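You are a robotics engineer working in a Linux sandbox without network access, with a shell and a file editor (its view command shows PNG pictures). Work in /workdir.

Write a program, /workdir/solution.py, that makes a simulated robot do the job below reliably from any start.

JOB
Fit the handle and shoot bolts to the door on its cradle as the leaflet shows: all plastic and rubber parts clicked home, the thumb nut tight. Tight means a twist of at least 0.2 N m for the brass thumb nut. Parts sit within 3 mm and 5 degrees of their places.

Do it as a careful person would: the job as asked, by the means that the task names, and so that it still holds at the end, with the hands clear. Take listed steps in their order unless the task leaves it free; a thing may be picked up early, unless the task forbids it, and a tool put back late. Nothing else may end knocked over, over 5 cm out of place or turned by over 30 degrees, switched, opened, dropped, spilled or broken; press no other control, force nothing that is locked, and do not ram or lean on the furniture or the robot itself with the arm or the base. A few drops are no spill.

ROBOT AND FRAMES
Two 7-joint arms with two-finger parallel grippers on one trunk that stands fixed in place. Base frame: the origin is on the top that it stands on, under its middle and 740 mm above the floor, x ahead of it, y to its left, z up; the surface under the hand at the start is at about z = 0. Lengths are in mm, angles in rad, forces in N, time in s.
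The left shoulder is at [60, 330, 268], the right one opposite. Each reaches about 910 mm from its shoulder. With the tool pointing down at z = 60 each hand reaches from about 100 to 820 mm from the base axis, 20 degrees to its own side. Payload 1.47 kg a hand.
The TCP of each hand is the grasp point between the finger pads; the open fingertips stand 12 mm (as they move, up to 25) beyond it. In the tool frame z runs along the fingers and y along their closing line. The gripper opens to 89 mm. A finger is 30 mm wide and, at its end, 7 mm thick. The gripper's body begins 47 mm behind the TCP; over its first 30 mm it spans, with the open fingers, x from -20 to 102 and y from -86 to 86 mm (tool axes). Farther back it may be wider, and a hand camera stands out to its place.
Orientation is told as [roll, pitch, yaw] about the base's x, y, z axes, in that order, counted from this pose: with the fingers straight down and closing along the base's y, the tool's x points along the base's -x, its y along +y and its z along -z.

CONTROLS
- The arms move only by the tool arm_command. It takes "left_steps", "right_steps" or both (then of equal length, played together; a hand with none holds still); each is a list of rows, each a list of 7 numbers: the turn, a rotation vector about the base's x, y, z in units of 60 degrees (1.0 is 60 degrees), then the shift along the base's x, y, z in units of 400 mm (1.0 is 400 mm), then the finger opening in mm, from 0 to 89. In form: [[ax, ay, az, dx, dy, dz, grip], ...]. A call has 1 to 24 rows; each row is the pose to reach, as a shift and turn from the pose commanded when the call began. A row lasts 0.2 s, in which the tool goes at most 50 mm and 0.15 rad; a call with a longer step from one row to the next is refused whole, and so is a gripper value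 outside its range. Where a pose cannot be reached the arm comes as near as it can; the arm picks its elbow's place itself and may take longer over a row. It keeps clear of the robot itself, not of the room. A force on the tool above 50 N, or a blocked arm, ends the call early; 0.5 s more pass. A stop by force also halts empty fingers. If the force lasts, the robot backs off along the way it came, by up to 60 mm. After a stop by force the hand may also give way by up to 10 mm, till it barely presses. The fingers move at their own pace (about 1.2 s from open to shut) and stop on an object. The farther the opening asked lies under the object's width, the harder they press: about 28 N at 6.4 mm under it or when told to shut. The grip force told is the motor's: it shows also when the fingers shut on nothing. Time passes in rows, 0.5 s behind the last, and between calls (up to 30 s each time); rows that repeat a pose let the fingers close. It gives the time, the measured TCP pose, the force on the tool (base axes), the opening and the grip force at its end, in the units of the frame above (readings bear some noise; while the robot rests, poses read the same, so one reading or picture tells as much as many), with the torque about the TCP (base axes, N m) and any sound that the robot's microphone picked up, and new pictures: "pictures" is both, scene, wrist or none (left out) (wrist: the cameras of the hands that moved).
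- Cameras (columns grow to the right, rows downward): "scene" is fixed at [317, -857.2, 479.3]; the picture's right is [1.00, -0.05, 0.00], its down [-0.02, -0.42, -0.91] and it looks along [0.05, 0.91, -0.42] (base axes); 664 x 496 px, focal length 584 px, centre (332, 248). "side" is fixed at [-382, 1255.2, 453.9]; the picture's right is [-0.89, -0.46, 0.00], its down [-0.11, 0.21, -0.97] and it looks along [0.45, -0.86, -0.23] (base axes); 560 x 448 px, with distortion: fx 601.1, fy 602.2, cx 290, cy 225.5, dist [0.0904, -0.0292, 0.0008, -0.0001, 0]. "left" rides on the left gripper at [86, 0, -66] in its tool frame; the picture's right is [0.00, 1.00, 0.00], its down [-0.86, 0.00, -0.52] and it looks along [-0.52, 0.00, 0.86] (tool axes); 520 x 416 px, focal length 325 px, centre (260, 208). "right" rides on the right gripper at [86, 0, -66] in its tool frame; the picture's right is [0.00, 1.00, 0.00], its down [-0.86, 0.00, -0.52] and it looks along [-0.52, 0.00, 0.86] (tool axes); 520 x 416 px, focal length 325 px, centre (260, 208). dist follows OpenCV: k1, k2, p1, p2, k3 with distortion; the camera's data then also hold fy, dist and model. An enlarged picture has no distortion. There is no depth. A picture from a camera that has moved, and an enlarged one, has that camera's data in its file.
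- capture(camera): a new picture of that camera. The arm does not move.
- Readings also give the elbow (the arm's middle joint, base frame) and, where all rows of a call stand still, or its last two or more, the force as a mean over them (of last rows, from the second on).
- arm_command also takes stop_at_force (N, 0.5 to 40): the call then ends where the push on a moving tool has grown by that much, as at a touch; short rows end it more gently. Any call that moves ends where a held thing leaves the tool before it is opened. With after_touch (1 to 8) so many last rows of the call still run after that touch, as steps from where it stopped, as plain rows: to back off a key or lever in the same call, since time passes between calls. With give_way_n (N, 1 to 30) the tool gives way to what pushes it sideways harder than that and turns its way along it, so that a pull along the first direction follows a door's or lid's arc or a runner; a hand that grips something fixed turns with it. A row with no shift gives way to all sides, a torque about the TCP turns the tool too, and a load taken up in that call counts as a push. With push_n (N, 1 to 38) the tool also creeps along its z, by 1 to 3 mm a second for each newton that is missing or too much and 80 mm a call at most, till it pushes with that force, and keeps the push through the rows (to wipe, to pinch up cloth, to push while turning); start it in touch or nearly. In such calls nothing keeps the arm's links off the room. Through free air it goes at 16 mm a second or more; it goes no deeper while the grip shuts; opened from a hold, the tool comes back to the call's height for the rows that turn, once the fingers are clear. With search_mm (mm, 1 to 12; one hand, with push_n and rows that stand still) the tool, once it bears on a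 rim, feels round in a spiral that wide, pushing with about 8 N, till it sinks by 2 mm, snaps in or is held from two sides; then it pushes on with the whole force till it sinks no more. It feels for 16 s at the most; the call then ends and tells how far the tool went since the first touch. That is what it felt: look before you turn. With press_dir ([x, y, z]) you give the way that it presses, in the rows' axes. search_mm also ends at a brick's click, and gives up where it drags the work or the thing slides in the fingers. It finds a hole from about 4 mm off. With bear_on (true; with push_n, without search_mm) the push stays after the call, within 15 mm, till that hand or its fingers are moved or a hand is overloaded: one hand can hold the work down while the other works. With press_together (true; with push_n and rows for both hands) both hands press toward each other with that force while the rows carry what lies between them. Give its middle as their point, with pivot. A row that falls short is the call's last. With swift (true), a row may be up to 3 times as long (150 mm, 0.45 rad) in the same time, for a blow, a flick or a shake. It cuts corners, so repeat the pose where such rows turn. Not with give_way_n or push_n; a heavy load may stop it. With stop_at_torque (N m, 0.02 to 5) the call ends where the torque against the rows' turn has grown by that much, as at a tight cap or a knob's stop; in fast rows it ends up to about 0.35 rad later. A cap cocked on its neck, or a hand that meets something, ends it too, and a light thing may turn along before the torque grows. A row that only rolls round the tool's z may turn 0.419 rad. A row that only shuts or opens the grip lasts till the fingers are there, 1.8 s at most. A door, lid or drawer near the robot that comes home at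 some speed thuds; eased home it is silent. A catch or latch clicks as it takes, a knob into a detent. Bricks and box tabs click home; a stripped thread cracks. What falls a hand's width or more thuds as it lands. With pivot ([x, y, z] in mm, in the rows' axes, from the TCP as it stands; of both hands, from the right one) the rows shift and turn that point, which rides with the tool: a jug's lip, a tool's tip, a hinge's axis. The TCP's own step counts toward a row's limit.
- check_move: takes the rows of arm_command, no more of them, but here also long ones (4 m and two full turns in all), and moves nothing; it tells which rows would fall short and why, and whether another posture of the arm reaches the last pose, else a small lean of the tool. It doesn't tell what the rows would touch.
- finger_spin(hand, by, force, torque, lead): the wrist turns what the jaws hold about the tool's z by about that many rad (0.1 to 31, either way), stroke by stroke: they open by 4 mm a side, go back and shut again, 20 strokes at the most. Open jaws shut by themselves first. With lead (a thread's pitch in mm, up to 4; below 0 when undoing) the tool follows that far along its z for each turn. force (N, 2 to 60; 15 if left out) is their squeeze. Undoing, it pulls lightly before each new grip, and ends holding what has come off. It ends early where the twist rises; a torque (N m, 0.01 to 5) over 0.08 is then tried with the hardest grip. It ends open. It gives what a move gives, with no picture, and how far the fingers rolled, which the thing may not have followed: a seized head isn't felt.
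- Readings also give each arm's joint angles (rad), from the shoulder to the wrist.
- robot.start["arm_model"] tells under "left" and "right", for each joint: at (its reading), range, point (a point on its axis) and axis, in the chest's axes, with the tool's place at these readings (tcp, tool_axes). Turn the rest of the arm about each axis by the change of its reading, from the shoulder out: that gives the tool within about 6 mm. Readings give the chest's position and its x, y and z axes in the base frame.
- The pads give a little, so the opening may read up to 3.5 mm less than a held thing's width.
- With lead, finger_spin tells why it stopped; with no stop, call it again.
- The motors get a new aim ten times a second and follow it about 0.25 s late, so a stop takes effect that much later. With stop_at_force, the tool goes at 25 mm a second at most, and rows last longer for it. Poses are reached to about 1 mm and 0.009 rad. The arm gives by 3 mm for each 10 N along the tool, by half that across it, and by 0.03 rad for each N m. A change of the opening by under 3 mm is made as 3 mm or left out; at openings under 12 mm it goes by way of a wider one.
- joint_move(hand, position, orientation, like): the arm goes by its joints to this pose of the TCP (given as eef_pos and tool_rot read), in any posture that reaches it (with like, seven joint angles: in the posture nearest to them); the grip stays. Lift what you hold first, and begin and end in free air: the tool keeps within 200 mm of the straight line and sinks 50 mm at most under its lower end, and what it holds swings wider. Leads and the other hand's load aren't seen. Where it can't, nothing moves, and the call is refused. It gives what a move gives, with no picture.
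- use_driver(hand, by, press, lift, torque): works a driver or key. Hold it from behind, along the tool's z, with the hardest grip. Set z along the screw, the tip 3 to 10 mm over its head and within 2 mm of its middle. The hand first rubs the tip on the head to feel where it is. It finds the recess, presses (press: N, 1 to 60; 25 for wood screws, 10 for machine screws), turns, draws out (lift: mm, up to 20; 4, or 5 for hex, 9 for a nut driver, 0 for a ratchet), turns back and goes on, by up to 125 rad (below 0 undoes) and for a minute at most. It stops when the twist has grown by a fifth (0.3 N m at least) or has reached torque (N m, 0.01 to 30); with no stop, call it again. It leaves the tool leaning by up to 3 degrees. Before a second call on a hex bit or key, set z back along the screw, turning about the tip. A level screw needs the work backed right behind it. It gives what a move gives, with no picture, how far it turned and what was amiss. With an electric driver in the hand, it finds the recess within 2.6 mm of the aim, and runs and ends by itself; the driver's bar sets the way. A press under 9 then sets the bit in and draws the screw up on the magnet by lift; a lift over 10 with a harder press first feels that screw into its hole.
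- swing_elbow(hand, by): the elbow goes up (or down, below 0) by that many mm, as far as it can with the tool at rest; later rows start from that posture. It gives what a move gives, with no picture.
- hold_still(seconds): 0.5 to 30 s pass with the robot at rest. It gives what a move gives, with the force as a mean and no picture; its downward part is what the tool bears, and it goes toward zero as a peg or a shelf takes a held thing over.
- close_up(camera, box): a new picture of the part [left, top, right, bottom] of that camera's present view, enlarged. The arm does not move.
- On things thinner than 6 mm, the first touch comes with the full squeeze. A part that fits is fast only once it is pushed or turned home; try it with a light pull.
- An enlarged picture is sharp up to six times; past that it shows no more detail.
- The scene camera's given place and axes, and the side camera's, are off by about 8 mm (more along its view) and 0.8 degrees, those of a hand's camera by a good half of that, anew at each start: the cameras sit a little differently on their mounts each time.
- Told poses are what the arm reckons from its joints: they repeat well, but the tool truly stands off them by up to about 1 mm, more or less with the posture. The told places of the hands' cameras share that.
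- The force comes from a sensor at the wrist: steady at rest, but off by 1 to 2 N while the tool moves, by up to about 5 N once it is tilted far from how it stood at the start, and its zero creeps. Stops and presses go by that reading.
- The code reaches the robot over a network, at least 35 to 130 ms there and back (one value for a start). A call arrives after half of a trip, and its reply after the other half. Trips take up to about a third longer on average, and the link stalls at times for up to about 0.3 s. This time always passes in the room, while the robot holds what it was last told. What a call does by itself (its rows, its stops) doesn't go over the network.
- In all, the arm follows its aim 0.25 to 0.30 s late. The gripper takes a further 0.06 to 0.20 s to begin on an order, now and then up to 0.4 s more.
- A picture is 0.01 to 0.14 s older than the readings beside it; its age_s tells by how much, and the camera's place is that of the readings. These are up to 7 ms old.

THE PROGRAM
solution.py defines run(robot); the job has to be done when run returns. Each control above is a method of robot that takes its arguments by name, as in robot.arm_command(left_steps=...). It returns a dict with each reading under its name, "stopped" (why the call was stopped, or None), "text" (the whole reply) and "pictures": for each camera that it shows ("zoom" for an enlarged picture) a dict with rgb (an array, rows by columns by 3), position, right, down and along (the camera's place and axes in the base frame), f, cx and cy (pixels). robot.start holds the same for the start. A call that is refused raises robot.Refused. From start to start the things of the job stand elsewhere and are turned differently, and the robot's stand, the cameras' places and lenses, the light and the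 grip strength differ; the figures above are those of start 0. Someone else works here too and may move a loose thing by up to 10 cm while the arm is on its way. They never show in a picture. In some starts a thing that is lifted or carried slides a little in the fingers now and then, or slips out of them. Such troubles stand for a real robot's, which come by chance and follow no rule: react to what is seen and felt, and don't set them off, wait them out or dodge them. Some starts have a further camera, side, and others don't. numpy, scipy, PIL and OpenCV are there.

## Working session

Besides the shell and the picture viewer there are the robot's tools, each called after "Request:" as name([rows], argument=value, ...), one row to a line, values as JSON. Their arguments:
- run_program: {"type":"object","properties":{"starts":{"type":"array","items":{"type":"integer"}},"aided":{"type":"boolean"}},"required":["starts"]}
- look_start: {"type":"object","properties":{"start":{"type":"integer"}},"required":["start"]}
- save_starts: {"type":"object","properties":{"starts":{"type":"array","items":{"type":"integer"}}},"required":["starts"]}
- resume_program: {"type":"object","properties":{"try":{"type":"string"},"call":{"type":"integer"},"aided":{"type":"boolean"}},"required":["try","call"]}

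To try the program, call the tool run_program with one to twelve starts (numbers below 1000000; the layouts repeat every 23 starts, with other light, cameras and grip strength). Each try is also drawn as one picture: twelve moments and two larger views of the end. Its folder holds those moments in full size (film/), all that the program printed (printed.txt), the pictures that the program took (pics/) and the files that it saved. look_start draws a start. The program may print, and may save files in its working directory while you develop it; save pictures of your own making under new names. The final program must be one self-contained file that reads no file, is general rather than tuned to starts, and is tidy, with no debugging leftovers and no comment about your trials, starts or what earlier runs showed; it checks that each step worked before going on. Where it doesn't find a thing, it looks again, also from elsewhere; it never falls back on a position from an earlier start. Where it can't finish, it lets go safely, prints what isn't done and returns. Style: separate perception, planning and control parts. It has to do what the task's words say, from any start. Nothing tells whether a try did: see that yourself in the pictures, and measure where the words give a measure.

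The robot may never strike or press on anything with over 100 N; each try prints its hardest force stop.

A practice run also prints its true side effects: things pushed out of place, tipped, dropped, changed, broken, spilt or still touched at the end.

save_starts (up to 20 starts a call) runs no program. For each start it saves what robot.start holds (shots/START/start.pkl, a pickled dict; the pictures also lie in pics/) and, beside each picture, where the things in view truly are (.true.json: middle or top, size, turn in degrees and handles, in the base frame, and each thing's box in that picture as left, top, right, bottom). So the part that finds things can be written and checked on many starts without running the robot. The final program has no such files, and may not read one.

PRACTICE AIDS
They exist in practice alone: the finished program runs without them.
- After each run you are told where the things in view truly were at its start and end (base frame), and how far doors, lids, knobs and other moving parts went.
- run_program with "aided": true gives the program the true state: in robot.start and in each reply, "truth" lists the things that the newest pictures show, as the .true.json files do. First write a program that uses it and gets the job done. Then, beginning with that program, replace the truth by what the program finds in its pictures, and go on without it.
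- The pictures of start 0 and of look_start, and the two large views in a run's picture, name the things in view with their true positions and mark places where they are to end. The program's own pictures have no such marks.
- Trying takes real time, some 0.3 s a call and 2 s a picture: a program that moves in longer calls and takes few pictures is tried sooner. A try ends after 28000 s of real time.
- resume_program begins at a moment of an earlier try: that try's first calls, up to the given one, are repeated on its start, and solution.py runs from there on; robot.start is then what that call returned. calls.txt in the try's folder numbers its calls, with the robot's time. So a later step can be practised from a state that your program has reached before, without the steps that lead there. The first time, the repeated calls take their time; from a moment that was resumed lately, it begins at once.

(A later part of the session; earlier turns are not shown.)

```bash
cd /workdir && cat src/45_planner.py
```

```text
class Relief:
    """The height of the things over a stretch of the bench, with the things swollen by three margins."""

    def __init__(self, solids, low, high, cell, margins):
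        self.low, self.cell = np.array(low, float), cell
        heights = np.zeros(np.ceil((high - self.low) / cell).astype(int), np.float32)
        for planes, corners in solids.bodies:
            first = np.maximum((corners.min(axis=0)[:2] - margins[0] - self.low) // cell, 0).astype(int)
            last = np.minimum((corners.max(axis=0)[:2] + margins[0] - self.low) // cell + 2, heights.shape).astype(int)
            if np.all(last > first):
                x, y = np.mgrid[first[0]:last[0], first[1]:last[1]] * cell + self.low[:, None, None]
                patch = heights[first[0]:last[0], first[1]:last[1]]
                np.maximum(patch, body_top(planes, x, y, margins[0]), out=patch)
        sizes = [2 * round((margin - margins[0]) / cell) + 1 for margin in margins]
        self.heights = np.dstack([cv2.dilate(heights, cv2.getStructuringElement(cv2.MORPH_ELLIPSE, (size, size)))
                                  for size in sizes])

    def room(self, points):
        """For each row of points, how far the lowest stays above the things, at each margin."""
        points = points.astype(np.float32)
        rows, columns = ((points[..., k] - np.float32(self.low[k])) / np.float32(self.cell) for k in (0, 1))
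        heights = cv2.remap(self.heights, columns, rows, cv2.INTER_NEAREST)
        return np.stack([(points[..., 2] - heights[..., k]).min(axis=1) for k in range(3)], axis=1)

    def room_at(self, tools, probes):
        """The same for probe points that ride with each of some tool poses."""
        probes = np.c_[probes, np.ones(len(probes))].T.astype(np.float32)
        batches = np.array_split(np.asarray(tools, np.float32)[:, :3], len(tools) // 300 + 1)
        return np.vstack([self.room((batch.reshape(-1, 4) @ probes).reshape(len(batch), 3, -1).swapaxes(1, 2))
                          for batch in batches])


@functools.lru_cache(None)
def probes_of(gap, sweep):
    """Probe points on the fingers, and on the rest of the hand."""
    boxes = finger_boxes(gap, sweep)
    return box_probes(boxes[:8], 3.4), box_probes(boxes[8:] + HAND_BOXES, 15.0)


Holds = namedtuple("Holds", "poses widths costs leaders")
Holds.__doc__ = "Tool poses in a part's frame; leaders names for each a hold that is turned the same way."
Berth = namedtuple("Berth", "pose release care anchor perch", defaults=[0.0])
Berth.__doc__ = """A place for a part: how far above it the fingers may let go, the cost of a leaning tool,
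the thing with the hole or pin that takes the part, if any, and how high the part rests till it is made fast."""
Options = namedtuple("Options", "keys tools parts joints costs")
Options.__doc__ = "The holds that work at a berth; a key numbers the hand and the hold."
Grip = namedtuple("Grip", "hand tool part width opening room berth")
Grip.__doc__ = "Poses of the tool and of the part, the part's width, the opening and the room under the fingers."


HEADROOM = 55.0  # how far above its work a hand comes and goes
TILTS = np.radians([a + b for a in range(0, 360, 90) for b in (0, 10, 18, 25, 35, 45, 55, 65, 72, 80)])


@functools.lru_cache(None)
def holds_of(kind):
    """All the ways in which the pads can cover enough of a pinch of this kind of part."""
    body = np.vstack([kind.shape.points, kind.shape.solids.corners])
    offsets = np.array([(across, 0, depth) for across in range(-12, 13, 2) for depth in range(-4, 9)])
    poses, widths, costs, leaders = [], [], [], []
    for pinch in kind.pinches:
        side, tip, endwise = np.cross(pinch.up, pinch.axis), fingertip(pinch.width), pinch.axis is Z
        face = np.array([a * pinch.half_length * side + b * pinch.half_height * pinch.up
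                         for a in np.linspace(-1, 1, 9) for b in np.linspace(-1, 1, 13)])
        tilts = [0.0] if endwise and not kind.folds else TILTS
        for tilt, flip in itertools.product(tilts, (1, -1) if kind.folds == 1 or endwise else (1,)):
            z = -np.cos(tilt) * pinch.up - np.sin(tilt) * side
            R = np.c_[np.cross(flip * pinch.axis, z), flip * pinch.axis, z]
            pads, rest = (points @ R - offsets[:, None] for points in (face, body - pinch.middle))
            # the pads end a little short of the fingertips
            cover = (np.abs(pads[..., 0]) < 14.5) * np.clip(-pads[..., 2] / 2.5 - 0.3, 0, 1)
            share = cover.mean(axis=1) * (cover.max(axis=1) > 0.85)
            in_way = (np.abs(rest[..., 1]) > pinch.width / 2 + 0.3) & (np.abs(rest[..., 0]) < 17) & (rest[..., 2] < 1)
            enough = share > (0.7 if endwise else 0.2)
            if kind in THIN_KINDS and tilt % PI == 0:  # upright fingers can go on down to the ground
                enough |= (offsets[:, 2] >= 0) & (np.abs(offsets[:, 0]) <= 8)
            good = np.flatnonzero(enough & ~(in_way | (rest[..., 2] < -55)).any(axis=1))
            if len(good):
                leaders += [len(poses) + len(good) // 2] * len(good)
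            for k in good:
                poses.append(pose(R, pinch.middle + R @ (offsets[k] - tip * Z)))
                hidden = max(-inverse(poses[-1])[0, 3] - 25, 0)  # the seat should lie on the camera's side
                widths.append(pinch.width)
                costs.append(4 * (1 - share[k]) ** 2 + 0.04 * abs(offsets[k, 0]) + 0.04 * abs(offsets[k, 2] - 4)
                             + 0.3 * hidden + pinch.cost)
    return Holds(*map(np.array, (poses, widths, costs, leaders)))


def tool_down(position, yaw, pitch=0.0):
    return pose(turn(yaw * Z) @ turn(pitch * Y) @ TOOL_DOWN, position)


class Planner:
    """Plans for the bench as it is known now, leaving out the things that are being worked on."""

    REGRIP = 4.0  # the cost of setting a part down on its way

    def __init__(self, bench, hands, without=(), failed=()):
        self.bench, self.hands, self.failed = bench, hands, failed
        self.solids = bench.solids(without)
        self.coarse = Relief(self.solids + TRUNK_PLATE, (-200, -1300), (950, 1300), 4.0, (6, 12, 22))
        self._fine = {}

    def fine(self, point):
        key = tuple(np.round(point[:2] / 20))
        if key not in self._fine:
            self._fine[key] = Relief(self.solids, 20 * np.array(key) - 90, 20 * np.array(key) + 90, 0.5, (0.7, 2, 4.5))
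        return self._fine[key]

    def postures(self, hand, tools):
        """Joint angles for tool poses, with a cost that is infinite where the arm can't go or rise from."""
        joints, room = hand.kinematics.solve(tools)
        spare, rows = hand.kinematics.spare(joints), room > 0
        if rows.any():
            raised, room_above = hand.kinematics.solve(at(z=HEADROOM) @ tools[rows])
            room[rows] = np.minimum(room[rows], room_above + 0.02)
            spare[rows] = np.minimum(spare[rows], hand.kinematics.spare(raised))
        clear = self.coarse.room(hand.kinematics.forearm(joints))[:, 0] > 0
        cost = 8 * np.maximum(0.3 - room, 0) + np.maximum(70 - spare, 0) ** 2 / 1000 + 0.5 * hand.parked
        for failed_hand, tool in self.failed:
            alike = (np.linalg.norm(tools[:, :3, 3] - tool[:3, 3], axis=1) < 70) & (failed_hand is hand)
            cost += 5.0 * (alike & ((tools[:, :3, :3] * tool[:3, :3]).sum(axis=(1, 2)) > 2.75))
        return joints, np.where((room > 0.04) & clear & (spare > 0), cost, np.inf)

    def crowding(self, tools, width, sweep):
        """The cost of how near the hand comes to other things at each pose; infinite where it would touch."""
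        fingers, body = probes_of(width, sweep)
        room = self.fine(np.median(tools[:, :3, 3], axis=0)).room_at(tools, fingers)
        costs = 1.2 * np.maximum(1.5 - room[:, 0], 0) + (room[:, 1:] < 0.3) @ (2.0, 0.7)
        costs[room[:, 0] < 0.3] = np.inf
        free = np.isfinite(costs)
        if free.any():
            room = self.coarse.room_at(tools[free], body)
            costs[free] += np.where(room[:, 0] > 3, (room[:, 1:] < (6, 12)) @ (1.5, 0.4), np.inf)
        return costs

    def options(self, kind, holds, berth, placing):
        """The holds that work for picking a part from a berth, or for placing it there."""
        parts = np.array([berth.pose @ face @ twin for face in kind.faces for twin in kind.twins])
        parts[:, 2, 3] += placing * berth.release
        leaders, group = np.unique(holds.leaders, return_inverse=True)
        led = parts[:, None] @ holds.poses[leaders]
        lean, slope = np.arccos(np.clip(-led[..., 2, 2], -1, 1)), np.abs(led[..., 2, 1])
        usable = (lean < 1.16) & (slope < (0.15 if placing else 0.6))
        joints, reach = np.zeros((2, *usable.shape, 7)), np.full((2, *usable.shape), np.inf)
        for side, hand in enumerate(self.hands if usable.any() else ()):
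            joints[side][usable], reach[side][usable] = self.postures(hand, led[usable])
        reach += (berth.care if placing else 1.5) * lean ** 2 + 6 * slope + 0.5 * np.maximum(-led[..., 2, 0], 0)
        reach += 0.3 * berth.release * (placing and berth.anchor is None)
        variant, hold = np.nonzero(np.isfinite(reach).any(axis=0)[:, group])
        tools, costs = parts[variant] @ holds.poses[hold], np.zeros(len(hold))
        for width in np.unique(holds.widths[hold]):
            rows = holds.widths[hold] == width
            costs[rows] = self.crowding(tools[rows], width, 5 if placing else 7)
        costs = costs + reach[:, variant, group[hold]]
        side, row = np.nonzero(np.isfinite(costs))
        return Options(side * len(holds.poses) + hold[row], tools[row], parts[variant[row]],
                       joints[side, variant[row], group[hold[row]]], costs[side, row])

    def _grip(self, holds, options, row, berth, sweeps):
        side, hold = divmod(options.keys[row], len(holds.poses))
        tool, width = options.tools[row], holds.widths[hold]
        rooms = [self.fine(tool[:3, 3]).room_at([tool], probes_of(width, sweep)[0])[0] for sweep in sweeps]
        sweep = max([s for s, room in zip(sweeps, rooms) if room[1] > 0.3], default=sweeps[0])
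        return Grip(self.hands[side], tool, options.parts[row], width, width + sweep, rooms[0][0], berth)

    def route(self, part, goals, stops=()):
        """The first pick and placement on the cheapest way of a part to one of the goals, by way of any stops.

        Gives its cost too, which is infinite where there is no way.
        """
        kind, holds, here = part.kind, holds_of(part.kind), Berth(part.pose, 0, 0, None)
        styles = np.tile(holds.costs, 2)

        def cheapest(options):
            costs = np.full(len(styles), np.inf)
            np.minimum.at(costs, options.keys, options.costs)
            return costs

        pick = self.options(kind, holds, here, False)
        if not len(pick.keys):
            return np.inf, None, None
        berths = [*goals, *stops]
        places = [self.options(kind, holds, berth, True) for berth in berths]
        arrivals = np.array([cheapest(place) for place in places])
        departures = [cheapest(self.options(kind, holds, stop, False)) + styles + self.REGRIP for stop in stops]
        onward = np.r_[np.zeros(len(goals)), np.full(len(stops), np.inf)]
        for _ in range(3):
            remainder = (arrivals + onward[:, None]).min(axis=0)
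            onward[len(goals):] = [(departure + remainder).min() for departure in departures]
        totals = arrivals + onward[:, None] + cheapest(pick) + styles
        best = (np.inf, None, None, None)
        for index, key in zip(*np.unravel_index(np.argsort(totals, axis=None)[:200], totals.shape)):
            if totals[index, key] >= best[0]:
                break
            place, hand = places[index], self.hands[key // len(holds.poses)]
            first, second = np.flatnonzero(pick.keys == key), np.flatnonzero(place.keys == key)
            travel = (np.abs(pick.joints[first] - hand.joints).max(axis=1)[:, None]
                      + np.abs(pick.joints[first, None] - place.joints[second]).max(axis=2))
            costs = pick.costs[first, None] + place.costs[second] + 0.15 * travel + onward[index] + styles[key]
            a, b = np.unravel_index(costs.argmin(), costs.shape)
            best = min(best, (costs[a, b], index, first[a], second[b]), key=lambda choice: choice[0])
        cost, index, first, second = best
        if index is None:
            return np.inf, None, None
        return (cost, self._grip(holds, pick, first, here, (7, 11, 16)),
                self._grip(holds, places[index], second, berths[index], (5, 9)))

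    def journey(self, part, seats=()):
        """The route to the first of some seats, with as few stops tried as will do; without seats, to a free spot.

        At a stop the part stands on the board, or lies in its usual way, as it does now, or on its side.
        """
        if not seats:
            route = self.route(part, self.spots(part))
            return route if route[0] < 12 else self.route(part, self.spots(part) + self.spots(part, part.pose))
        goals, stops = seats[:1], seats[1:] + self.stands(part.kind)
        route = self.route(part, goals, stops)
        for limit, rest in zip((17, 28, 45), (None, part.pose, *part.kind.rests[1:2])):
            if route[0] > limit:
                stops = stops + self.spots(part, rest)
                route = self.route(part, goals, stops)
        return route

    def placement(self, hand, kind, held, width, berths):
        """The best way to place a part as the hand now holds it, or None."""
        holds = Holds(np.array([inverse(held)]), np.array([width]), np.zeros(1), np.zeros(1, int))
        choices = []
        for berth in berths:
            options = self.options(kind, holds, berth, True)
            costs = options.costs + 0.3 * np.abs(options.joints - hand.joints).max(axis=1, initial=0)
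            choices += [(costs[row], options, row, berth) for row in np.flatnonzero(options.keys == hand.side)]
        if not choices:
            return None
        return self._grip(holds, *min(choices, key=lambda choice: choice[0])[1:], (5, 9))

    def stands(self, kind):
        """The free places on the kit board where a part can stand upright."""
        places = {GUIDE: GUIDE_STANDS, BUFFER: BUFFER_STANDS}.get(kind, [])
        poses = [self.bench.board.pose @ at(x, y, BOARD_TOP) for x, y in places]
        free = [T for T in poses if self.coarse.room_at([T], kind.shape.points * (1, 1, 0))[0, 1] > -1]
        return [Berth(T, 4.0, 2.0, self.bench.board) for T in free]

    def spots(self, part, rest=None, releases=(1.0, 6.0)):
        """Berths on free stretches of the bench, near a part and where both arms reach.

        The part lies there in its usual way, or tilted as in a given pose.
        """
        kind, near = part.kind, part.middle
        rest = kind.rests[0] if rest is None else kind.grounded(rest[:3, :3])
        heights = self.coarse.heights[..., 0]
        rows, columns = np.mgrid[:heights.shape[0]:3, :heights.shape[1]:3].reshape(2, -1)
        points = np.c_[self.coarse.low + self.coarse.cell * np.c_[rows, columns], heights[rows, columns]]
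        offsets = points[:, 1] - self.bench.cradle.pose[1, 3]
        inside = (points[:, 0] > 110) & (points[:, 0] < 620) & (offsets > -510) & (offsets < 400)
        free = np.full(len(points), -kind.radius)
        for level in (0, BOARD_TOP):
            bare = (np.abs(heights - level) < 0.5).astype(np.uint8)
            free += cv2.distanceTransform(bare, cv2.DIST_L2, 5)[rows, columns] * self.coarse.cell
        points, free = points[inside & (free > 12)], free[inside & (free > 12)]
        if not len(points):
            return []
        reaches = np.array([np.linalg.norm((points - hand.kinematics.shoulder)[:, :2], axis=1) for hand in self.hands])
        strain = np.maximum(np.abs(reaches - 430) - 130, 0) / 25
        costs = np.maximum(70 - free, 0) / 8 + 2 * (points[:, 2] > 0) + np.linalg.norm(points - near, axis=1) / 300
        chosen = {int(np.argmin(costs + share)) for share in (strain.min(axis=0), strain.max(axis=0))}
        return [Berth(shifted(T, points[k]), release, 1.5, None)
                for k in chosen for release in releases for T in kind.spun(rest, PI / 3)]

    def placement_aside(self, hand, part, held, width):
        """The same on a free stretch of the bench: lying in its usual way if it can, else as it is held."""
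        for rest in (None, tool_down((0, 0, 0), 0) @ held, hand.pose @ held):
            grip = self.placement(hand, part.kind, held, width, self.spots(part, rest, (1, 5, 10, 18)))
            if grip:
                return grip
        return None

    @staticmethod
    def _pushers(part, frame, dragging):
        """Poses of shut fingers just behind, or on top of, a part that is to go along a frame's x, and their costs."""
        corners = apply(inverse(frame) @ part.pose, part.shape.solids.corners)
        (rear, _, low), high = corners.min(axis=0), corners[:, 2].max()
        top = corners[corners[:, 2] > high - 0.8]
        tools, costs = [], []
        for yaw, pitch, roll in itertools.product(range(4), (0, 0.35, -0.35, 0.7, -0.7), np.arange(-3, 4) * 0.22):
            R = turn(roll * X) @ turn(pitch * Y) @ turn(yaw * PI / 2 * Z) @ TOOL_DOWN
            fingers = probes_of(0.0, 0.0)[0] @ R.T
            lowest, places = fingers[:, 2].min(), []
            if dragging:
                tip = fingers[fingers[:, 2] < lowest + 0.8].mean(axis=0)
                for aside in 0.35 * np.ptp(top, axis=0) * np.array([0 * X, X, -X, Y, -Y]):
                    place = top.mean(axis=0) + aside - tip
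                    places.append((np.r_[place[:2], high + 1.2 - lowest], 0.2 * np.linalg.norm(aside)))
            else:
                for z, aside in itertools.product((low + 2, (low + high) / 2 - 1), (0, -4, 4)):
                    tips = fingers[fingers[:, 2] - lowest < max(high - z, 1)]
                    places.append(((rear - 3 - tips[:, 0].max(), aside - tips[:, 1].mean(), z - lowest),
                                   0.2 * abs(aside) + (yaw % 2 == 0) + 0.2 * (z - low)))
            tools += [frame @ pose(R, place) for place, _ in places]
            costs += [3 * pitch ** 2 + 4 * roll ** 2 + cost for _, cost in places]
        return np.array(tools), np.array(costs)

    def _pushes(self, part, dragging):
        """The free pushes of a part: each with its shift, the fingers' first poses and their costs."""
        middle, corners = part.middle, apply(part.pose, part.shape.solids.corners)
        span, floor = part.kind.radius + 190, corners[:, 2].min()
        around, crowded = (Relief(solids, middle[:2] - span, middle[:2] + span, 1.0, (0.7, 2, 4.5))
                           for solids in (self.solids, self.solids + part.solids))
        core, near = middle + (0.7, 0.7, 0) * (corners - middle), self.solids.near(middle, span)
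        core[:, 2] = floor + 2.5
        fingers, body = probes_of(0.0, 0.0)
        for heading in np.arange(24) * PI / 12:
            frame = at(*middle[:2], 0, heading)
            tools, costs = self._pushers(part, frame, dragging)
            for length in range(0, 131, 10):
                shift = length * frame[:3, 0]
                room = (around if length else crowded).room_at(pose(position=shift) @ tools, fingers)
                tools, costs = tools[room[:, 0] > 0.3], (costs + 0.3 * (room[:, 1] < 0.3))[room[:, 0] > 0.3]
                if len(tools):
                    clear = self.coarse.room_at(pose(position=shift) @ tools, body)[:, 0] > 3
                    best = np.argsort(costs[clear])[:240]
                    tools, costs = tools[clear][best], costs[clear][best]
                blocked = near.clearance(core + shift).min() < 0 or near.level_under(core + shift).max() < floor - 2.5
                if not len(tools) or (length and blocked):
                    break
                if length in (20, 40, 60, 90, 130):
                    yield shift, tools[:120], costs[:120]

    def _shoves(self, part, dragging):
        """Some pushes or drags that the arms can do, each with a cost that tells how well the part then lies."""
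        corners, pushes, choices = apply(part.pose, part.shape.solids.corners), [], []
        for shift, tools, costs in self._pushes(part, dragging):
            gap = min(self.solids.clearance(corners + shift + 3 * Z).min(), 45)
            cost = 0.05 * np.linalg.norm(shift) - 0.1 * gap + 0.1 * max(110 - (part.middle + shift)[0], 0)
            pushes.append((shift, tools, costs + cost))
        for shift, tools, costs in sorted(pushes, key=lambda push: push[2].min()):
            totals = np.array([costs + sum(self.postures(hand, pose(position=end) @ tools)[1] for end in (0, shift))
                               for hand in self.hands])
            side, row = np.unravel_index(totals.argmin(), totals.shape)
            if np.isfinite(totals[side, row]):
                there = Berth(shifted(part.pose, shift), 0, 0, None)
                picks = self.options(part.kind, holds_of(part.kind), there, False)
                cost = totals[side, row] + picks.costs.min(initial=20) - np.log1p(len(picks.keys)) + 4 * dragging
                choices.append((cost, self.hands[side], tools[row], shift, dragging))
            if len(choices) >= 12 and min(choice[0] for choice in choices) < 3 + 4 * dragging or len(choices) >= 40:
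                break
        return choices

    def shove(self, part):
        """The best way to move a part with shut fingers to where it can be taken, or None.

        Gives the hand, its first pose, its shift, and whether it drags the part by its top rather than pushing it.
        """
        choices = self._shoves(part, False)
        if min((choice[0] for choice in choices), default=np.inf) > 6:
            choices += self._shoves(part, True)
        return min(choices, key=lambda choice: choice[0])[1:] if choices else None

    def touch(self, point, gap, sweep, leans):
        """The best hand and pose for bringing the fingertips, at a gap, down on a point; or None."""
        tools, costs = [], []
        for yaw, lean in itertools.product(np.arange(24) * PI / 12, leans):
            for across in [12 * np.sign(lean)] if lean else (0, -4, 4) if len(leans) > 1 else (0,):
                tools.append(tool_down(point, yaw, lean) @ at(across, 0, -fingertip(gap)))
                costs.append(30 * lean ** 2 + 0.1 * abs(across))
        tools = np.array(tools)
        return self._best(self.hands, tools, costs + self.crowding(tools, gap, sweep))

    def _best(self, hands, tools, costs):
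        choices = []
        for hand in hands:
            joints, reach = self.postures(hand, tools)
            totals = costs + reach + 0.3 * np.abs(joints - hand.joints).max(axis=1)
            choices.append((totals.min(), hand, tools[totals.argmin()]))
        cost, hand, tool = min(choices, key=lambda choice: choice[0])
        return (hand, tool) if np.isfinite(cost) else None

    def viewpoint(self, hands, point, reach, pitch, radius=0.0, unlike=(), heading=None):
        """The best hand and pose for seeing a point from so far off, from another side than some views."""
        targets = point + radius * np.array([X, -X, Y, -Y, 0 * Z]) + 3 * Z
        others = (self.solids + TRUNK_PLATE).near(point, reach)
        tools, costs = [], []
        for yaw, lean, scale in itertools.product(np.arange(24) * PI / 12, (0.55, 0.25, -0.05, -0.35), (1, 1.3)):
            camera = tool_down((0, 0, 0), yaw, lean) @ hands[0].mount
            eye = point - scale * reach * camera[:3, 2]
            tools.append(tool_down(eye - camera[:3, 3], yaw, lean))
            alike = sum(max(0.6 - angle(eye - point, view.eye - point), 0) for view in unlike)
            hidden = others.hide(targets, eye).mean() if radius else 0
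            astray = 0 if heading is None else abs(wrap(yaw - heading))
            costs.append(3 * abs(lean - pitch) + 5 * (scale - 1) + 12 * alike + 6 * hidden + 1.2 * astray)
        tools = np.array(tools)
        room = self.coarse.room_at(tools, self._outline(89.0))[:, 2]
        return self._best(hands, tools, np.where(room > 25, costs, np.inf))

    def parking(self, hand):
        """A pose out of the other arm's way."""
        place = (170, 2.5 * hand.kinematics.shoulder[1], 330)
        tools = np.array([tool_down(place, yaw) for yaw in np.arange(24) * PI / 12])
        return self._best([hand], tools, 0.0)[1]

    @staticmethod
    def _outline(gap):
        return box_probes(finger_boxes(gap) + HAND_BOXES, 25.0)

    def way(self, hand, target, load=None):
        """A free way to a pose: straight moves out, joint angles across, and straight moves in."""
        probes = np.vstack([self._outline(hand.gap)] + ([] if load is None else [load]))
        tight = hand.kinematics.spare([hand.joints, hand.kinematics.solve(target)[0][0]]).min(initial=0) - 3

        def gates(T):
            """Poses to swing from or to: their cost, the corner on the way, the pose, its joints and the room."""
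            outward = (T[:3, 3] - hand.kinematics.shoulder) * (1, 1, 0)
            easier = unit(outward) * np.clip(400 - np.linalg.norm(outward), -180, 120)
            legs = [[shifted(T, lift * Z + share * step) for share in np.linspace(0, 1, 8)]
                    for lift in (0, 30, 65, 110, 170, 250) for step in (0 * X, 110 * X, easier)]
            legs += [[shifted(T, share * (easier + lift * Z)) for share in np.linspace(0, 1, 8)] for lift in (70, 150)]
            joints, reach = hand.kinematics.solve([leg[k] for leg in legs for k in (0, -1)])
            reach[hand.kinematics.spare(joints) < tight] = -1
            rooms = [self.coarse.room_at(leg, probes)[:, 0].min() + 10 if distance(leg[0], leg[-1]) else np.inf
                     for leg in legs]
            return [(distance(T, leg[0]) + 1.5 * distance(leg[0], leg[-1]), leg[0], leg[-1], q, room)
                    for leg, q, r, room in zip(legs, joints[1::2], np.minimum(reach[::2], reach[1::2]), rooms)
                    if r > 0 or distance(T, leg[-1]) < 1]

        choices = []
        outs = [gate if gate[0] else (*gate[:3], hand.joints, gate[4]) for gate in gates(hand.pose)]
        for out, into in sorted(itertools.product(outs, gates(target)), key=lambda pair: pair[0][0] + pair[1][0]):
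            joints = np.linspace(out[3], into[3], int(np.abs(into[3] - out[3]).max() / 0.06) + 2)
            swing = self.coarse.room_at(hand.kinematics.chain(joints)[0], probes)[:, 1:].mean(axis=1).min()
            least = min(out[4], into[4], swing, self.coarse.room(hand.kinematics.forearm(joints))[:, 0].min() + 18,
                        hand.kinematics.spare(joints).min() - tight + 15)
            choices.append((least, (out[1:3], joints, (into[2], into[1], target))))
            if least >= 18:
                break
        least, way = max(choices, key=lambda choice: choice[0])
        return way if least > 10 else None

    def door_grips(self, poses):
        """Tool poses in the door's frame for carrying it by opposite places of its wall, one for each hand.

        They have to work at each of some poses of the door, the first of which is its present one.
        """
        places = [((x, 179.15), 0.0, abs(x) / 30) for x in (0, -25, 25)]
        places += [((x, y), PI / 2, 1.0) for x in (-64.15, 64.15) for y in (140, 120)]
        turns, choices = list(itertools.product((0, PI), np.radians(range(-30, 31, 10)))), []
        for (x, y), yaw, cost in places:
            grips = {}
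            for hand, side in zip(self.hands, (1, -1)):
                holds = np.array([tool_down((side * x, side * y, 5 + 14 * abs(np.sin(lean))), yaw + flip, lean)
                                  @ at(z=-fingertip(2)) for flip, lean in turns])
                costs = 6 * np.square(turns)[:, 1] + sum(self.crowding(T @ holds, 2.0, 16) for T in poses)
                costs += np.where(np.abs(holds[:, :3, 1] @ poses[0][2, :3]) < 0.35, 0, np.inf)
                raised, reach = self.postures(hand, shifted(poses[0], 110 * Z) @ holds)
                for T in poses[:2]:
                    joints, further = self.postures(hand, T @ holds)
                    reach = reach + np.where(np.abs(joints - raised).max(axis=1) < 2.5, further, np.inf)
                grips[hand], cost = holds[(costs + reach).argmin()], cost + (costs + reach).min()
            choices.append((cost, grips))
        cost, grips = min(choices, key=lambda choice: choice[0])
        return grips if np.isfinite(cost) else None
```

```bash
cd /workdir && cat src/60_control.py src/40_kinematics.py
```

```text
# ======================================================================================
# Control
# ======================================================================================

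class Trouble(Exception):
    """A step did not go as planned."""


class Rig:
    """The robot, with its newest readings."""

    def __init__(self, robot):
        self.robot, self.readings = robot, robot.start
        self.hands = [Hand(self, side, name) for side, name in enumerate(("left", "right"))]
        self.clicks = 0  # those that were heard, less those that were heard coming undone
        self.loss = {}  # where the hands stood when a held thing fell

    def call(self, control, **arguments):
        try:
            self.readings = getattr(self.robot, control)(**arguments)
        except self.robot.Refused as refusal:
            raise Trouble(f"{control} was refused: {refusal}") from None
        heard = str(self.readings.get("heard"))
        self.clicks += heard.count("snap") + heard.count("click") - heard.count("pop")
        if "left the tool" in str(self.readings["stopped"]):
            self.loss = {hand: hand.pose for hand in self.hands}
        return self.readings

    def play(self, paths, **options):
        """Runs rows that take each hand through its poses; tells why they were stopped."""
        steps = {hand.name + "_steps": hand.rows(path) for hand, path in paths.items()}
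        reply = self.call("arm_command", **steps, **options)
        return reply["stopped"] or next((why for what, why in reply.items() if "out of reach" in what), None)

    def move(self, targets, stride=45.0, rest=0, **options):
        """Takes hands straight to their targets, by so many mm a row, and rests for some rows."""
        steps = {hand: difference(target, hand.pose) for hand, target in targets.items()}
        count = int(np.ceil(max(max(np.linalg.norm(s[:3]) / 0.14, np.linalg.norm(s[3:]) / stride, 1)
                                for s in steps.values())))
        calls = int(np.ceil(count / (24 - rest)))
        count = int(np.ceil(count / calls))
        shares = np.minimum(np.arange(1, count + rest + 1) / count, 1) / calls
        for _ in range(calls):
            paths = {hand: [moved(hand.pose, step * share) for share in shares] for hand, step in steps.items()}
            stopped = self.play(paths, **options)
            if stopped:
                return stopped
        return None


class Hand:
    """One arm with its gripper and its camera."""

    def __init__(self, rig, side, name):
        self.rig, self.side, self.name = rig, side, name
        start = rig.readings
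        chest = pose(np.array(start["chest axes"]).T, start["chest position"])
        self.kinematics = Kinematics(start["arm_model"][name], chest)
        self.opening = min(self.gap, 89.0)
        self.lens = View(start["pictures"][name], name)
        self.mount = inverse(self.pose) @ self.lens.told
        self.correction = np.eye(4)
        self.parked = False

    def _reading(self, key):
        return self.rig.readings[f"{self.name}_{key}"]

    @property
    def pose(self):
        return pose(Rotation.from_euler("xyz", self._reading("tool_rot")).as_matrix() @ TOOL_DOWN,
                    self._reading("eef_pos"))

    @property
    def joints(self):
        return np.array(self._reading("joint angles"))

    @property
    def gap(self):
        return self._reading("finger_gap")

    @property
    def force(self):
        return np.array(self._reading("force"))

    @property
    def twist(self):
        return float(self.pose[:3, 2] @ self._reading("wrist_torque"))

    def holds(self, width):
        return max(width - 6, 1.5) < self.gap < width + 2.5

    def rows(self, path):
        scale = np.repeat([PI / 3, 400.0], 3)
        return [[*map(float, difference(T, self.pose) / scale), float(self.opening)] for T in path]

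    def move(self, target, **options):
        return self.rig.move({self: target}, **options)

    def reach(self, target, **options):
        """A straight move that has to arrive, or else is taken back."""
        start = self.pose
        if distance(start, target) > 1.5:
            stopped = self.move(target, **options)
            if distance(self.pose, target) > (3 if stopped else 8):
                self.move(start, stride=30)
                raise Trouble(f"the {self.name} hand did not get there: {stopped}")

    def rise(self, height):
        """Goes straight up, and on where only a change of its load has stopped it."""
        top = shifted(self.pose, height * Z)
        if "left the tool" in (self.move(top, stride=30) or ""):
            self.move(top, stride=30)

    def jaws(self, opening):
        if abs(opening - self.opening) > 2:
            self.opening = opening
            self.rig.play({self: [self.pose]})

    def bear_down(self, rows, **options):
        """Pushes straight down for some rows."""
        return self.rig.play({self: [self.pose] * rows}, press_dir=[0, 0, -1], **options)

    def change_push(self, newtons):
        """Presses down so much harder, or less, making up for how the arm yields: upward and outward."""
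        outward = unit((self.pose[:3, 3] - self.kinematics.shoulder) * (1, 1, 0))
        self.move(shifted(self.pose, -newtons * (0.25 * outward + 0.5 * Z)), stride=7 if newtons < 0 else 2)

    def _swing(self, target, joints):
        orientation = Rotation.from_matrix(target[:3, :3] @ TOOL_DOWN).as_euler("xyz")
        stopped = self.rig.call("joint_move", hand=self.name, position=target[:3, 3].tolist(),
                                orientation=orientation.tolist(), like=joints.tolist())["stopped"]
        if stopped:
            raise Trouble(f"the {self.name} arm was stopped: {stopped}")

    def lead(self, tools):
        """Takes the tool through a line of poses that lie close together."""
        path = [self.pose]
        for T in tools:
            step = difference(T, path[-1])
            count = int(max(np.linalg.norm(step[:3]) / 0.12, np.linalg.norm(step[3:]) / 40)) + 1
            path += [moved(path[-1], step * (k + 1) / count) for k in range(count)]
        for k in range(1, len(path), 18):
            rows = path[k:k + 18]
            stopped = self.rig.play({self: rows})
            if distance(self.pose, rows[-1]) > 5:
                reached = int(np.argmin([distance(self.pose, T) for T in path]))
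                for T in path[max(reached - 4, 0):max(reached, 1)][::-1]:
                    self.move(T)
                raise Trouble(f"the {self.name} arm was stopped: {stopped}")

    def follow(self, outward, joints, inward):
        """Takes a planned way. Where the arm won't go by its joints, the tool is led along the same path."""
        self.parked = False
        for T in outward:
            self.reach(T)
        tools = [*self.kinematics.chain(joints)[0][:-1], inward[0]]
        span = np.abs(joints[-1] - joints[0])
        ends = np.linspace(0, len(joints) - 1, int(max(span[0] / 1.1, span[4] / 1.6)) + 2).round().astype(int)
        for first, last in zip(ends, ends[1:]):
            try:
                self._swing(tools[last], joints[last])
            except Trouble:
                if distance(self.pose, tools[first]) > 20:
                    raise
                self.lead(tools[first + 1:last + 1])
        for T in inward:
            self.reach(T)

    def _close_up(self, corner, size):
        box = [*map(float, corner), *map(float, np.minimum(corner + size, self.lens.size))]
        return self.rig.robot.close_up(camera=self.name, box=box)["pictures"]["zoom"]

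    def _view(self, picture):
        return View(picture, self.name, self.correction, finger_solids(self.gap).placed(self.pose))

    def look(self, point, width):
        """An enlarged view that shows so many mm around a point."""
        self.lens.pose = self.pose @ self.mount @ self.correction
        size = self.lens.size * np.clip(width / self.lens.pixel_size(point) / self.lens.size[1], 1 / 6, 1)
        corner = np.clip(self.lens.project(point) - size / 2, 0, self.lens.size - size)
        return self._view(self._close_up(corner, size))

    def overview(self):
        """The camera's whole view, put together from four enlarged tiles of matched brightness."""
        size = self.lens.size / 2
        pictures = [self._close_up(size * corner, size) for corner in ((0, 0), (1, 0), (0, 1), (1, 1))]
        a, b, c, d = (picture["rgb"].astype(np.float32) + 1 for picture in pictures)
        b *= np.median(a[:, -1] / b[:, 0], axis=0)
        c *= np.median(a[-1] / c[0], axis=0)
        d *= np.median(b[-1] / d[0], axis=0)
        return self._view(dict(pictures[0], rgb=np.vstack([np.hstack([a, b]), np.hstack([c, d])])))


# ======================================================================================
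# Planning
# ======================================================================================

class Kinematics:
    """One arm's joints. Postures keep the elbow up: the third joint stays at zero."""

    SOLVED = [0, 1, 3, 4, 5, 6]

    def __init__(self, model, chest):
        self.zero = np.array(model["at"])
        self.limits = np.array(model["range"])
        self.points = apply(chest, model["point"])
        self.axes = unit(np.array(model["axis"]) @ chest[:3, :3].T)
        self.tool = chest @ pose(Rotation.from_matrix(np.array(model["tool_axes"]).T).as_matrix(), model["tcp"])
        self.shoulder = self.points[0]

    def chain(self, joints):
        """Tool poses, and the points and axes of the joints, for rows of joint angles."""
        joints = np.atleast_2d(joints)
        R, p = np.tile(np.eye(3), (len(joints), 1, 1)), np.zeros((len(joints), 3))
        points, axes = [], []
        for point, axis, a in zip(self.points, self.axes, (joints - self.zero).T):
            points.append(R @ point + p)
            axes.append(R @ axis)
            K = np.cross(np.eye(3), axis)
            R = R @ (np.eye(3) + np.sin(a)[:, None, None] * K + (1 - np.cos(a))[:, None, None] * (K @ K))
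            p = points[-1] - R @ point
        tools = np.tile(np.eye(4), (len(joints), 1, 1))
        tools[:, :3, :3], tools[:, :3, 3] = R @ self.tool[:3, :3], R @ self.tool[:3, 3] + p
        return tools, np.stack(points, axis=1), np.stack(axes, axis=1)

    def solve(self, targets):
        """Joint angles for tool poses, and how far each posture keeps from the arm's limits.

        That room is in rad; it is below zero where the pose is out of reach.
        """
        targets = np.reshape(targets, (-1, 4, 4))
        joints = np.tile([0.0, 0.0, 0.0, 2.0, 0.0, 1.2, 0.0], (len(targets), 1))
        wrist = targets[:, :3, 3] - 247 * targets[:, :3, 2] - self.shoulder
        joints[:, 0] = np.arctan2(wrist[:, 1], wrist[:, 0]) * np.sign(self.axes[0, 2])
        tools, _, axes = self.chain(joints)
        twist = Rotation.from_matrix(targets[:, :3, :3] @ tools[:, :3, :3].transpose(0, 2, 1)).as_quat()
        joints[:, 6] = 2 * np.arctan2((twist[:, :3] * axes[:, 6]).sum(axis=1), twist[:, 3])
        for _ in range(16):
            tools, points, axes = self.chain(joints)
            error = np.c_[turn_vector(targets[:, :3, :3] @ tools[:, :3, :3].transpose(0, 2, 1)),
                          (targets[:, :3, 3] - tools[:, :3, 3]) / 300]
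            if np.abs(error).max() < 1e-3:
                break
            J = np.concatenate([axes, np.cross(axes, tools[:, None, :3, 3] - points) / 300], axis=2)[:, self.SOLVED]
            step = np.linalg.solve(J @ J.transpose(0, 2, 1) + 1e-3 * np.eye(6), J @ error[..., None])[..., 0]
            joints[:, self.SOLVED] += step / np.maximum(np.abs(step).max(axis=1, keepdims=True) / 0.5, 1)
        joints[:, [0, 4, 6]] = wrap(joints[:, [0, 4, 6]])
        room = np.minimum(joints - self.limits[:, 0], self.limits[:, 1] - joints) * (1, 1, 1, 2, 1, 1, 1)
        room = np.minimum.reduce([room.min(axis=1), joints[:, 5] - 0.15, joints[:, 3] - 0.6])
        return joints, np.where(np.abs(error).max(axis=1) < 3e-3, room, -1.0)

    def spare(self, joints):
        """How much room the arm leaves to the rest of the robot, for rows of joint angles."""
        tools, points, _ = self.chain(joints)
        limbs = [(points[:, 4] + share * (points[:, 3] - points[:, 4]), 78) for share in (0.2, 0.4, 0.6)]
        limbs += [(points[:, 4], 70), (points[:, 6], 62)]
        limbs += [(tools[:, :3, :3] @ np.array(point, float) + tools[:, :3, 3], radius)
                  for point, radius in (((0, 0, -110), 50), ((0, 0, -20), 70), ((93, 0, -83), 30))]
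        x, y, z = self.shoulder
        posts = [((x, -y, z), 200 * Z, 121), ((x, -y, 0), z * Z, 45), ((0, 0, 0), 70 * Z, 20), ((-60, 0, 0), 600 * Z, 36)]
        column, chest = ((x, y, 0), 200 * Z, 60), ((-10, -260, 200), 520 * Y, 42)
        pairs = [*itertools.product(limbs, posts), (limbs[-1], column), (limbs[3], chest)]
        return np.min([np.linalg.norm(limb - np.clip(limb, start, start + span), axis=1) - radius - girth
                       for (limb, radius), (start, span, girth) in pairs], axis=0)

    def forearm(self, joints):
        """Points on the underside of the forearm and the wrist, for rows of joint angles."""
        points = self.chain(joints)[1]
        line = points[:, 4, None] + (points[:, 3] - points[:, 4])[:, None] * np.array([[0], [0.3], [0.6]])
        hull = np.array([(0, 0, -62), (60, 0, -30), (-60, 0, -30), (0, 60, -30), (0, -60, -30)])
        return (line[:, :, None] + hull).reshape(len(points), -1, 3)
```

```bash
cd /workdir && cat dev/ed.py && cat dev/v.py && ls runs | tail -12 && ls runs/039* | head -30 && grep -n "shove" runs/039*/37/out.txt 2>/dev/null | head -20; cat dev/sum.sh
```

```text
def sub(f,a,b):
    import glob
    f=glob.glob('/workdir/src/%s*'%f)[0] if f[0].isdigit() else '/workdir/'+f
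    s=open(f).read(); assert s.count(a)==1,(f,a[:80],s.count(a)); open(f,'w').write(s.replace(a,b))
def between(f,a,b,new):
    import glob
    f=glob.glob('/workdir/src/%s*'%f)[0]
    s=open(f).read(); assert s.count(a)==1,(f,a,s.count(a)); i=s.index(a); j=s.index(b,i) if b else len(s); open(f,'w').write(s[:i]+new+s[j:])
"""v.py RUN START [from_t] [to_t] [level]: compact log. level 0: events only, 1: + fits, 2: all"""
import sys,re,glob
run,start=int(sys.argv[1]),sys.argv[2]
t0=float(sys.argv[3]) if len(sys.argv)>3 else 0; t1=float(sys.argv[4]) if len(sys.argv)>4 else 1e9
lv=int(sys.argv[5]) if len(sys.argv)>5 else 0
t=0
for l in open(glob.glob('/workdir/runs/%03d_start%s/out.txt'%(run,start))[0]):
    l=l.rstrip()
    m=re.match(r'#\d+ t([\d.]+)',l)
    if m: t=float(m.group(1))
    if not t0<=t<=t1: continue
    l=re.sub(r",? ?'stops so far': '[^']*'",'',l).replace(' {}','')
    l=re.sub(r",? ?'hardest press of[^']*': '[^']*'",'',l).replace(' {}','').replace("'stop_at_force'",'saf').replace("'press_dir': [0, 0, -1], ",'').replace('it sank and bears again, or is held from two sides','sank').replace('bolt guide','guide'); l=re.sub(r'<bound method.*','',l); l=re.sub(r'(f\d+)_\w+',r'\1',l)
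    if l.startswith('#'):
        odd='REFUSED' in l or 'heard' in l or re.search(r'g[\d.]+/\d+ +[a-zA-Z]{2}',l) and not re.search(r'STOP \d+ \(\w+ hand\): F *$',l)
        if lv>=2 or odd or lv==1 and ('STOP' in l or 'push_n' in l): print(l[:260])
    elif l.startswith('  >') or l.startswith('  seat'):
        if lv>=1: print(re.sub(r'^(  > \w+) \[.*?\] =',r'\1',l)[:200])
    elif l.startswith('  scan'):
        if lv>=1: print(l[:900].replace('bolt guide','guide').replace('shoot bolt','bolt').replace(', ',','))
    elif l.startswith('  < route') or l.startswith('  < journey') or l.startswith('  < placement'):
        print(re.sub(r' -> \[.*?\]','',l,count=1)[:230])
    elif l.startswith('==') or l.startswith('  <'):
        if re.match(r'== (pick|place|lower|seat_under)',l) or re.match(r'  < \w+ True',l) or l.startswith('  < seat_under') : continue
        if lv>=1 or l.startswith('  <') and 'touch' not in l or re.match('== (recover|make_room)',l): print('%.0f'%t,l[:120])
    elif l.strip(): print('%.0f'%t,l[:250])
037_start29
037_start30
037_start31
037_start33
038_start0
038_start10
039_start34
039_start35
039_start36
039_start37
039_start38
039_start39
runs/039_start34:
calls.txt
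f001_find_door.jpg
f002_find_door.jpg
f003_find_door.jpg
f004_find_door.jpg
f005_find_door.jpg
f006_fit.jpg
f007_fit.jpg
f008_fit.jpg
f009_fit.jpg
f010_fit.jpg
f011_fit.jpg
f012_fit.jpg
f013_fit.jpg
f014_fit.jpg
f015_fit.jpg
f016_fit.jpg
f017_fit.jpg
f018_fit.jpg
f019_fit.jpg
f020_fit.jpg
f021_fit.jpg
f022_find_door.jpg
f023_find_door.jpg
f024_find_door.jpg
f025_find_door.jpg
f026_fit.jpg
f027_fit.jpg
f028_fit.jpg
#!/bin/bash
# sum.sh RUN starts: troubles only
r=$1; shift
for s in "$@"; do echo "== $s snaps $(grep -c "'snap'" /workdir/runs/$(printf %03d $r)_start$s/out.txt) searches $(grep -c search_mm /workdir/runs/$(printf %03d $r)_start$s/out.txt)"; python /workdir/dev/v.py $r $s 0 9999 0 | sed "s|'head pan, tilt': \[[^]]*\],* *||; s| {}||" | grep -v "STOP [0-9]* ([a-z]* hand): F *$\|< journey\|heard': 'snap'}\|done:\|< calibrate\|mount\|< try_twist\|finge\b\|search_mm\|joint_move REFUSED\|< placement\|== recover\|All steps\|left the tool *$" | cut -c1-150 | uniq -f1 -c | sed 's/^ *1 //'; done
```

```bash
cd /workdir && bash dev/sum.sh 39 37 | tail -70
```

```text
== 37 snaps 9 searches 1
584 the fingers don't hold the guide as they should
588   < inspect False 4.8s
      3 850   < lower False 0.0s
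894 the washer did not go into its place
913 the fingers don't hold the washer as they should
917   < inspect False 2.1s
1141 the thumb nut resists 0.32 N m, -0.4 mm above its seat
1144 == make_room buffer@[64.3 -57.6 7.8 y86.5 t89.9] (B[320.4 -125.0 64.0 y-0.1 t0.0] B[321.0 175.0 64.0 y-0.1 t0.0])
1153 == make_room buffer@[64.4 -57.7 7.8 y86.5 t89.9] (B[320.4 -125.0 64.0 y-0.1 t0.0] B[321.0 175.0 64.0 y-0.1 t0.0])
1153   < shove (left [35.6 -75.7 30.1 y-60.0 t154.8] [77.9, 45.0, 0.0] False) 6.9s
1200   < inspect False 2.0s
1219   < inspect False 2.2s
1240   < inspect False 2.3s
      2 1278   < lower False 0.0s
1374 the fingers met something on their way to the buffer
1386 == make_room buffer@[76.0 -39.5 7.8 y91.9 t90.1] (B[321.0 175.0 64.0 y-0.1 t0.0])
1386   < shove (left [49.7 -62.4 30.0 y-60.0 t142.2] [52.0, 30.0, 0.0] False) 6.2s
1409 the left hand did not get there: row 6 (row 6: the arm would meet the robot's body; short by 4.0 mm and 0.0 rad)
      3 1431 the fingers met something on their way to the buffer
1518 == make_room buffer@[75.9 -39.5 7.8 y91.8 t90.3] (B[321.0 175.0 64.0 y-0.1 t0.0])
1518   < shove (left [77.3 -44.9 44.8 y150.0 t139.9] [34.6, -20.0, 0.0] True) 8.6s
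1570   < inspect False 5.4s
1600   < inspect False 2.1s
1646 the fingers met something on their way to the buffer
1659 == make_room buffer@[74.6 -38.3 7.8 y92.0 t90.2] (B[321.0 175.0 64.0 y-0.1 t0.0])
1659   < shove (left [74.1 -45.6 44.8 y135.0 t139.9] [42.4, -42.4, 0.0] True) 7.6s
1693   < inspect False 5.1s
1713   < inspect False 1.8s
      3 1767 the fingers met something on their way to the buffer
1866 == make_room buffer@[74.5 -41.0 7.8 y94.9 t90.3] (B[321.0 175.0 64.0 y-0.1 t0.0])
1866   < shove (left [70.5 -45.1 44.8 y135.0 t139.9] [42.4, -42.4, 0.0] True) 7.7s
1923   < inspect False 4.4s
1944   < inspect False 1.9s
      3 2000 the fingers met something on their way to the buffer
2101 == make_room buffer@[75.0 -44.6 7.8 y101.0 t90.2] (B[321.0 175.0 64.0 y-0.1 t0.0])
2101   < shove (left [48.9 -67.5 33.1 y-152.4 t137.9] [58.0, 15.5, 0.0] False) 6.6s
2153   < inspect False 5.5s
2166   < inspect False 2.9s
```

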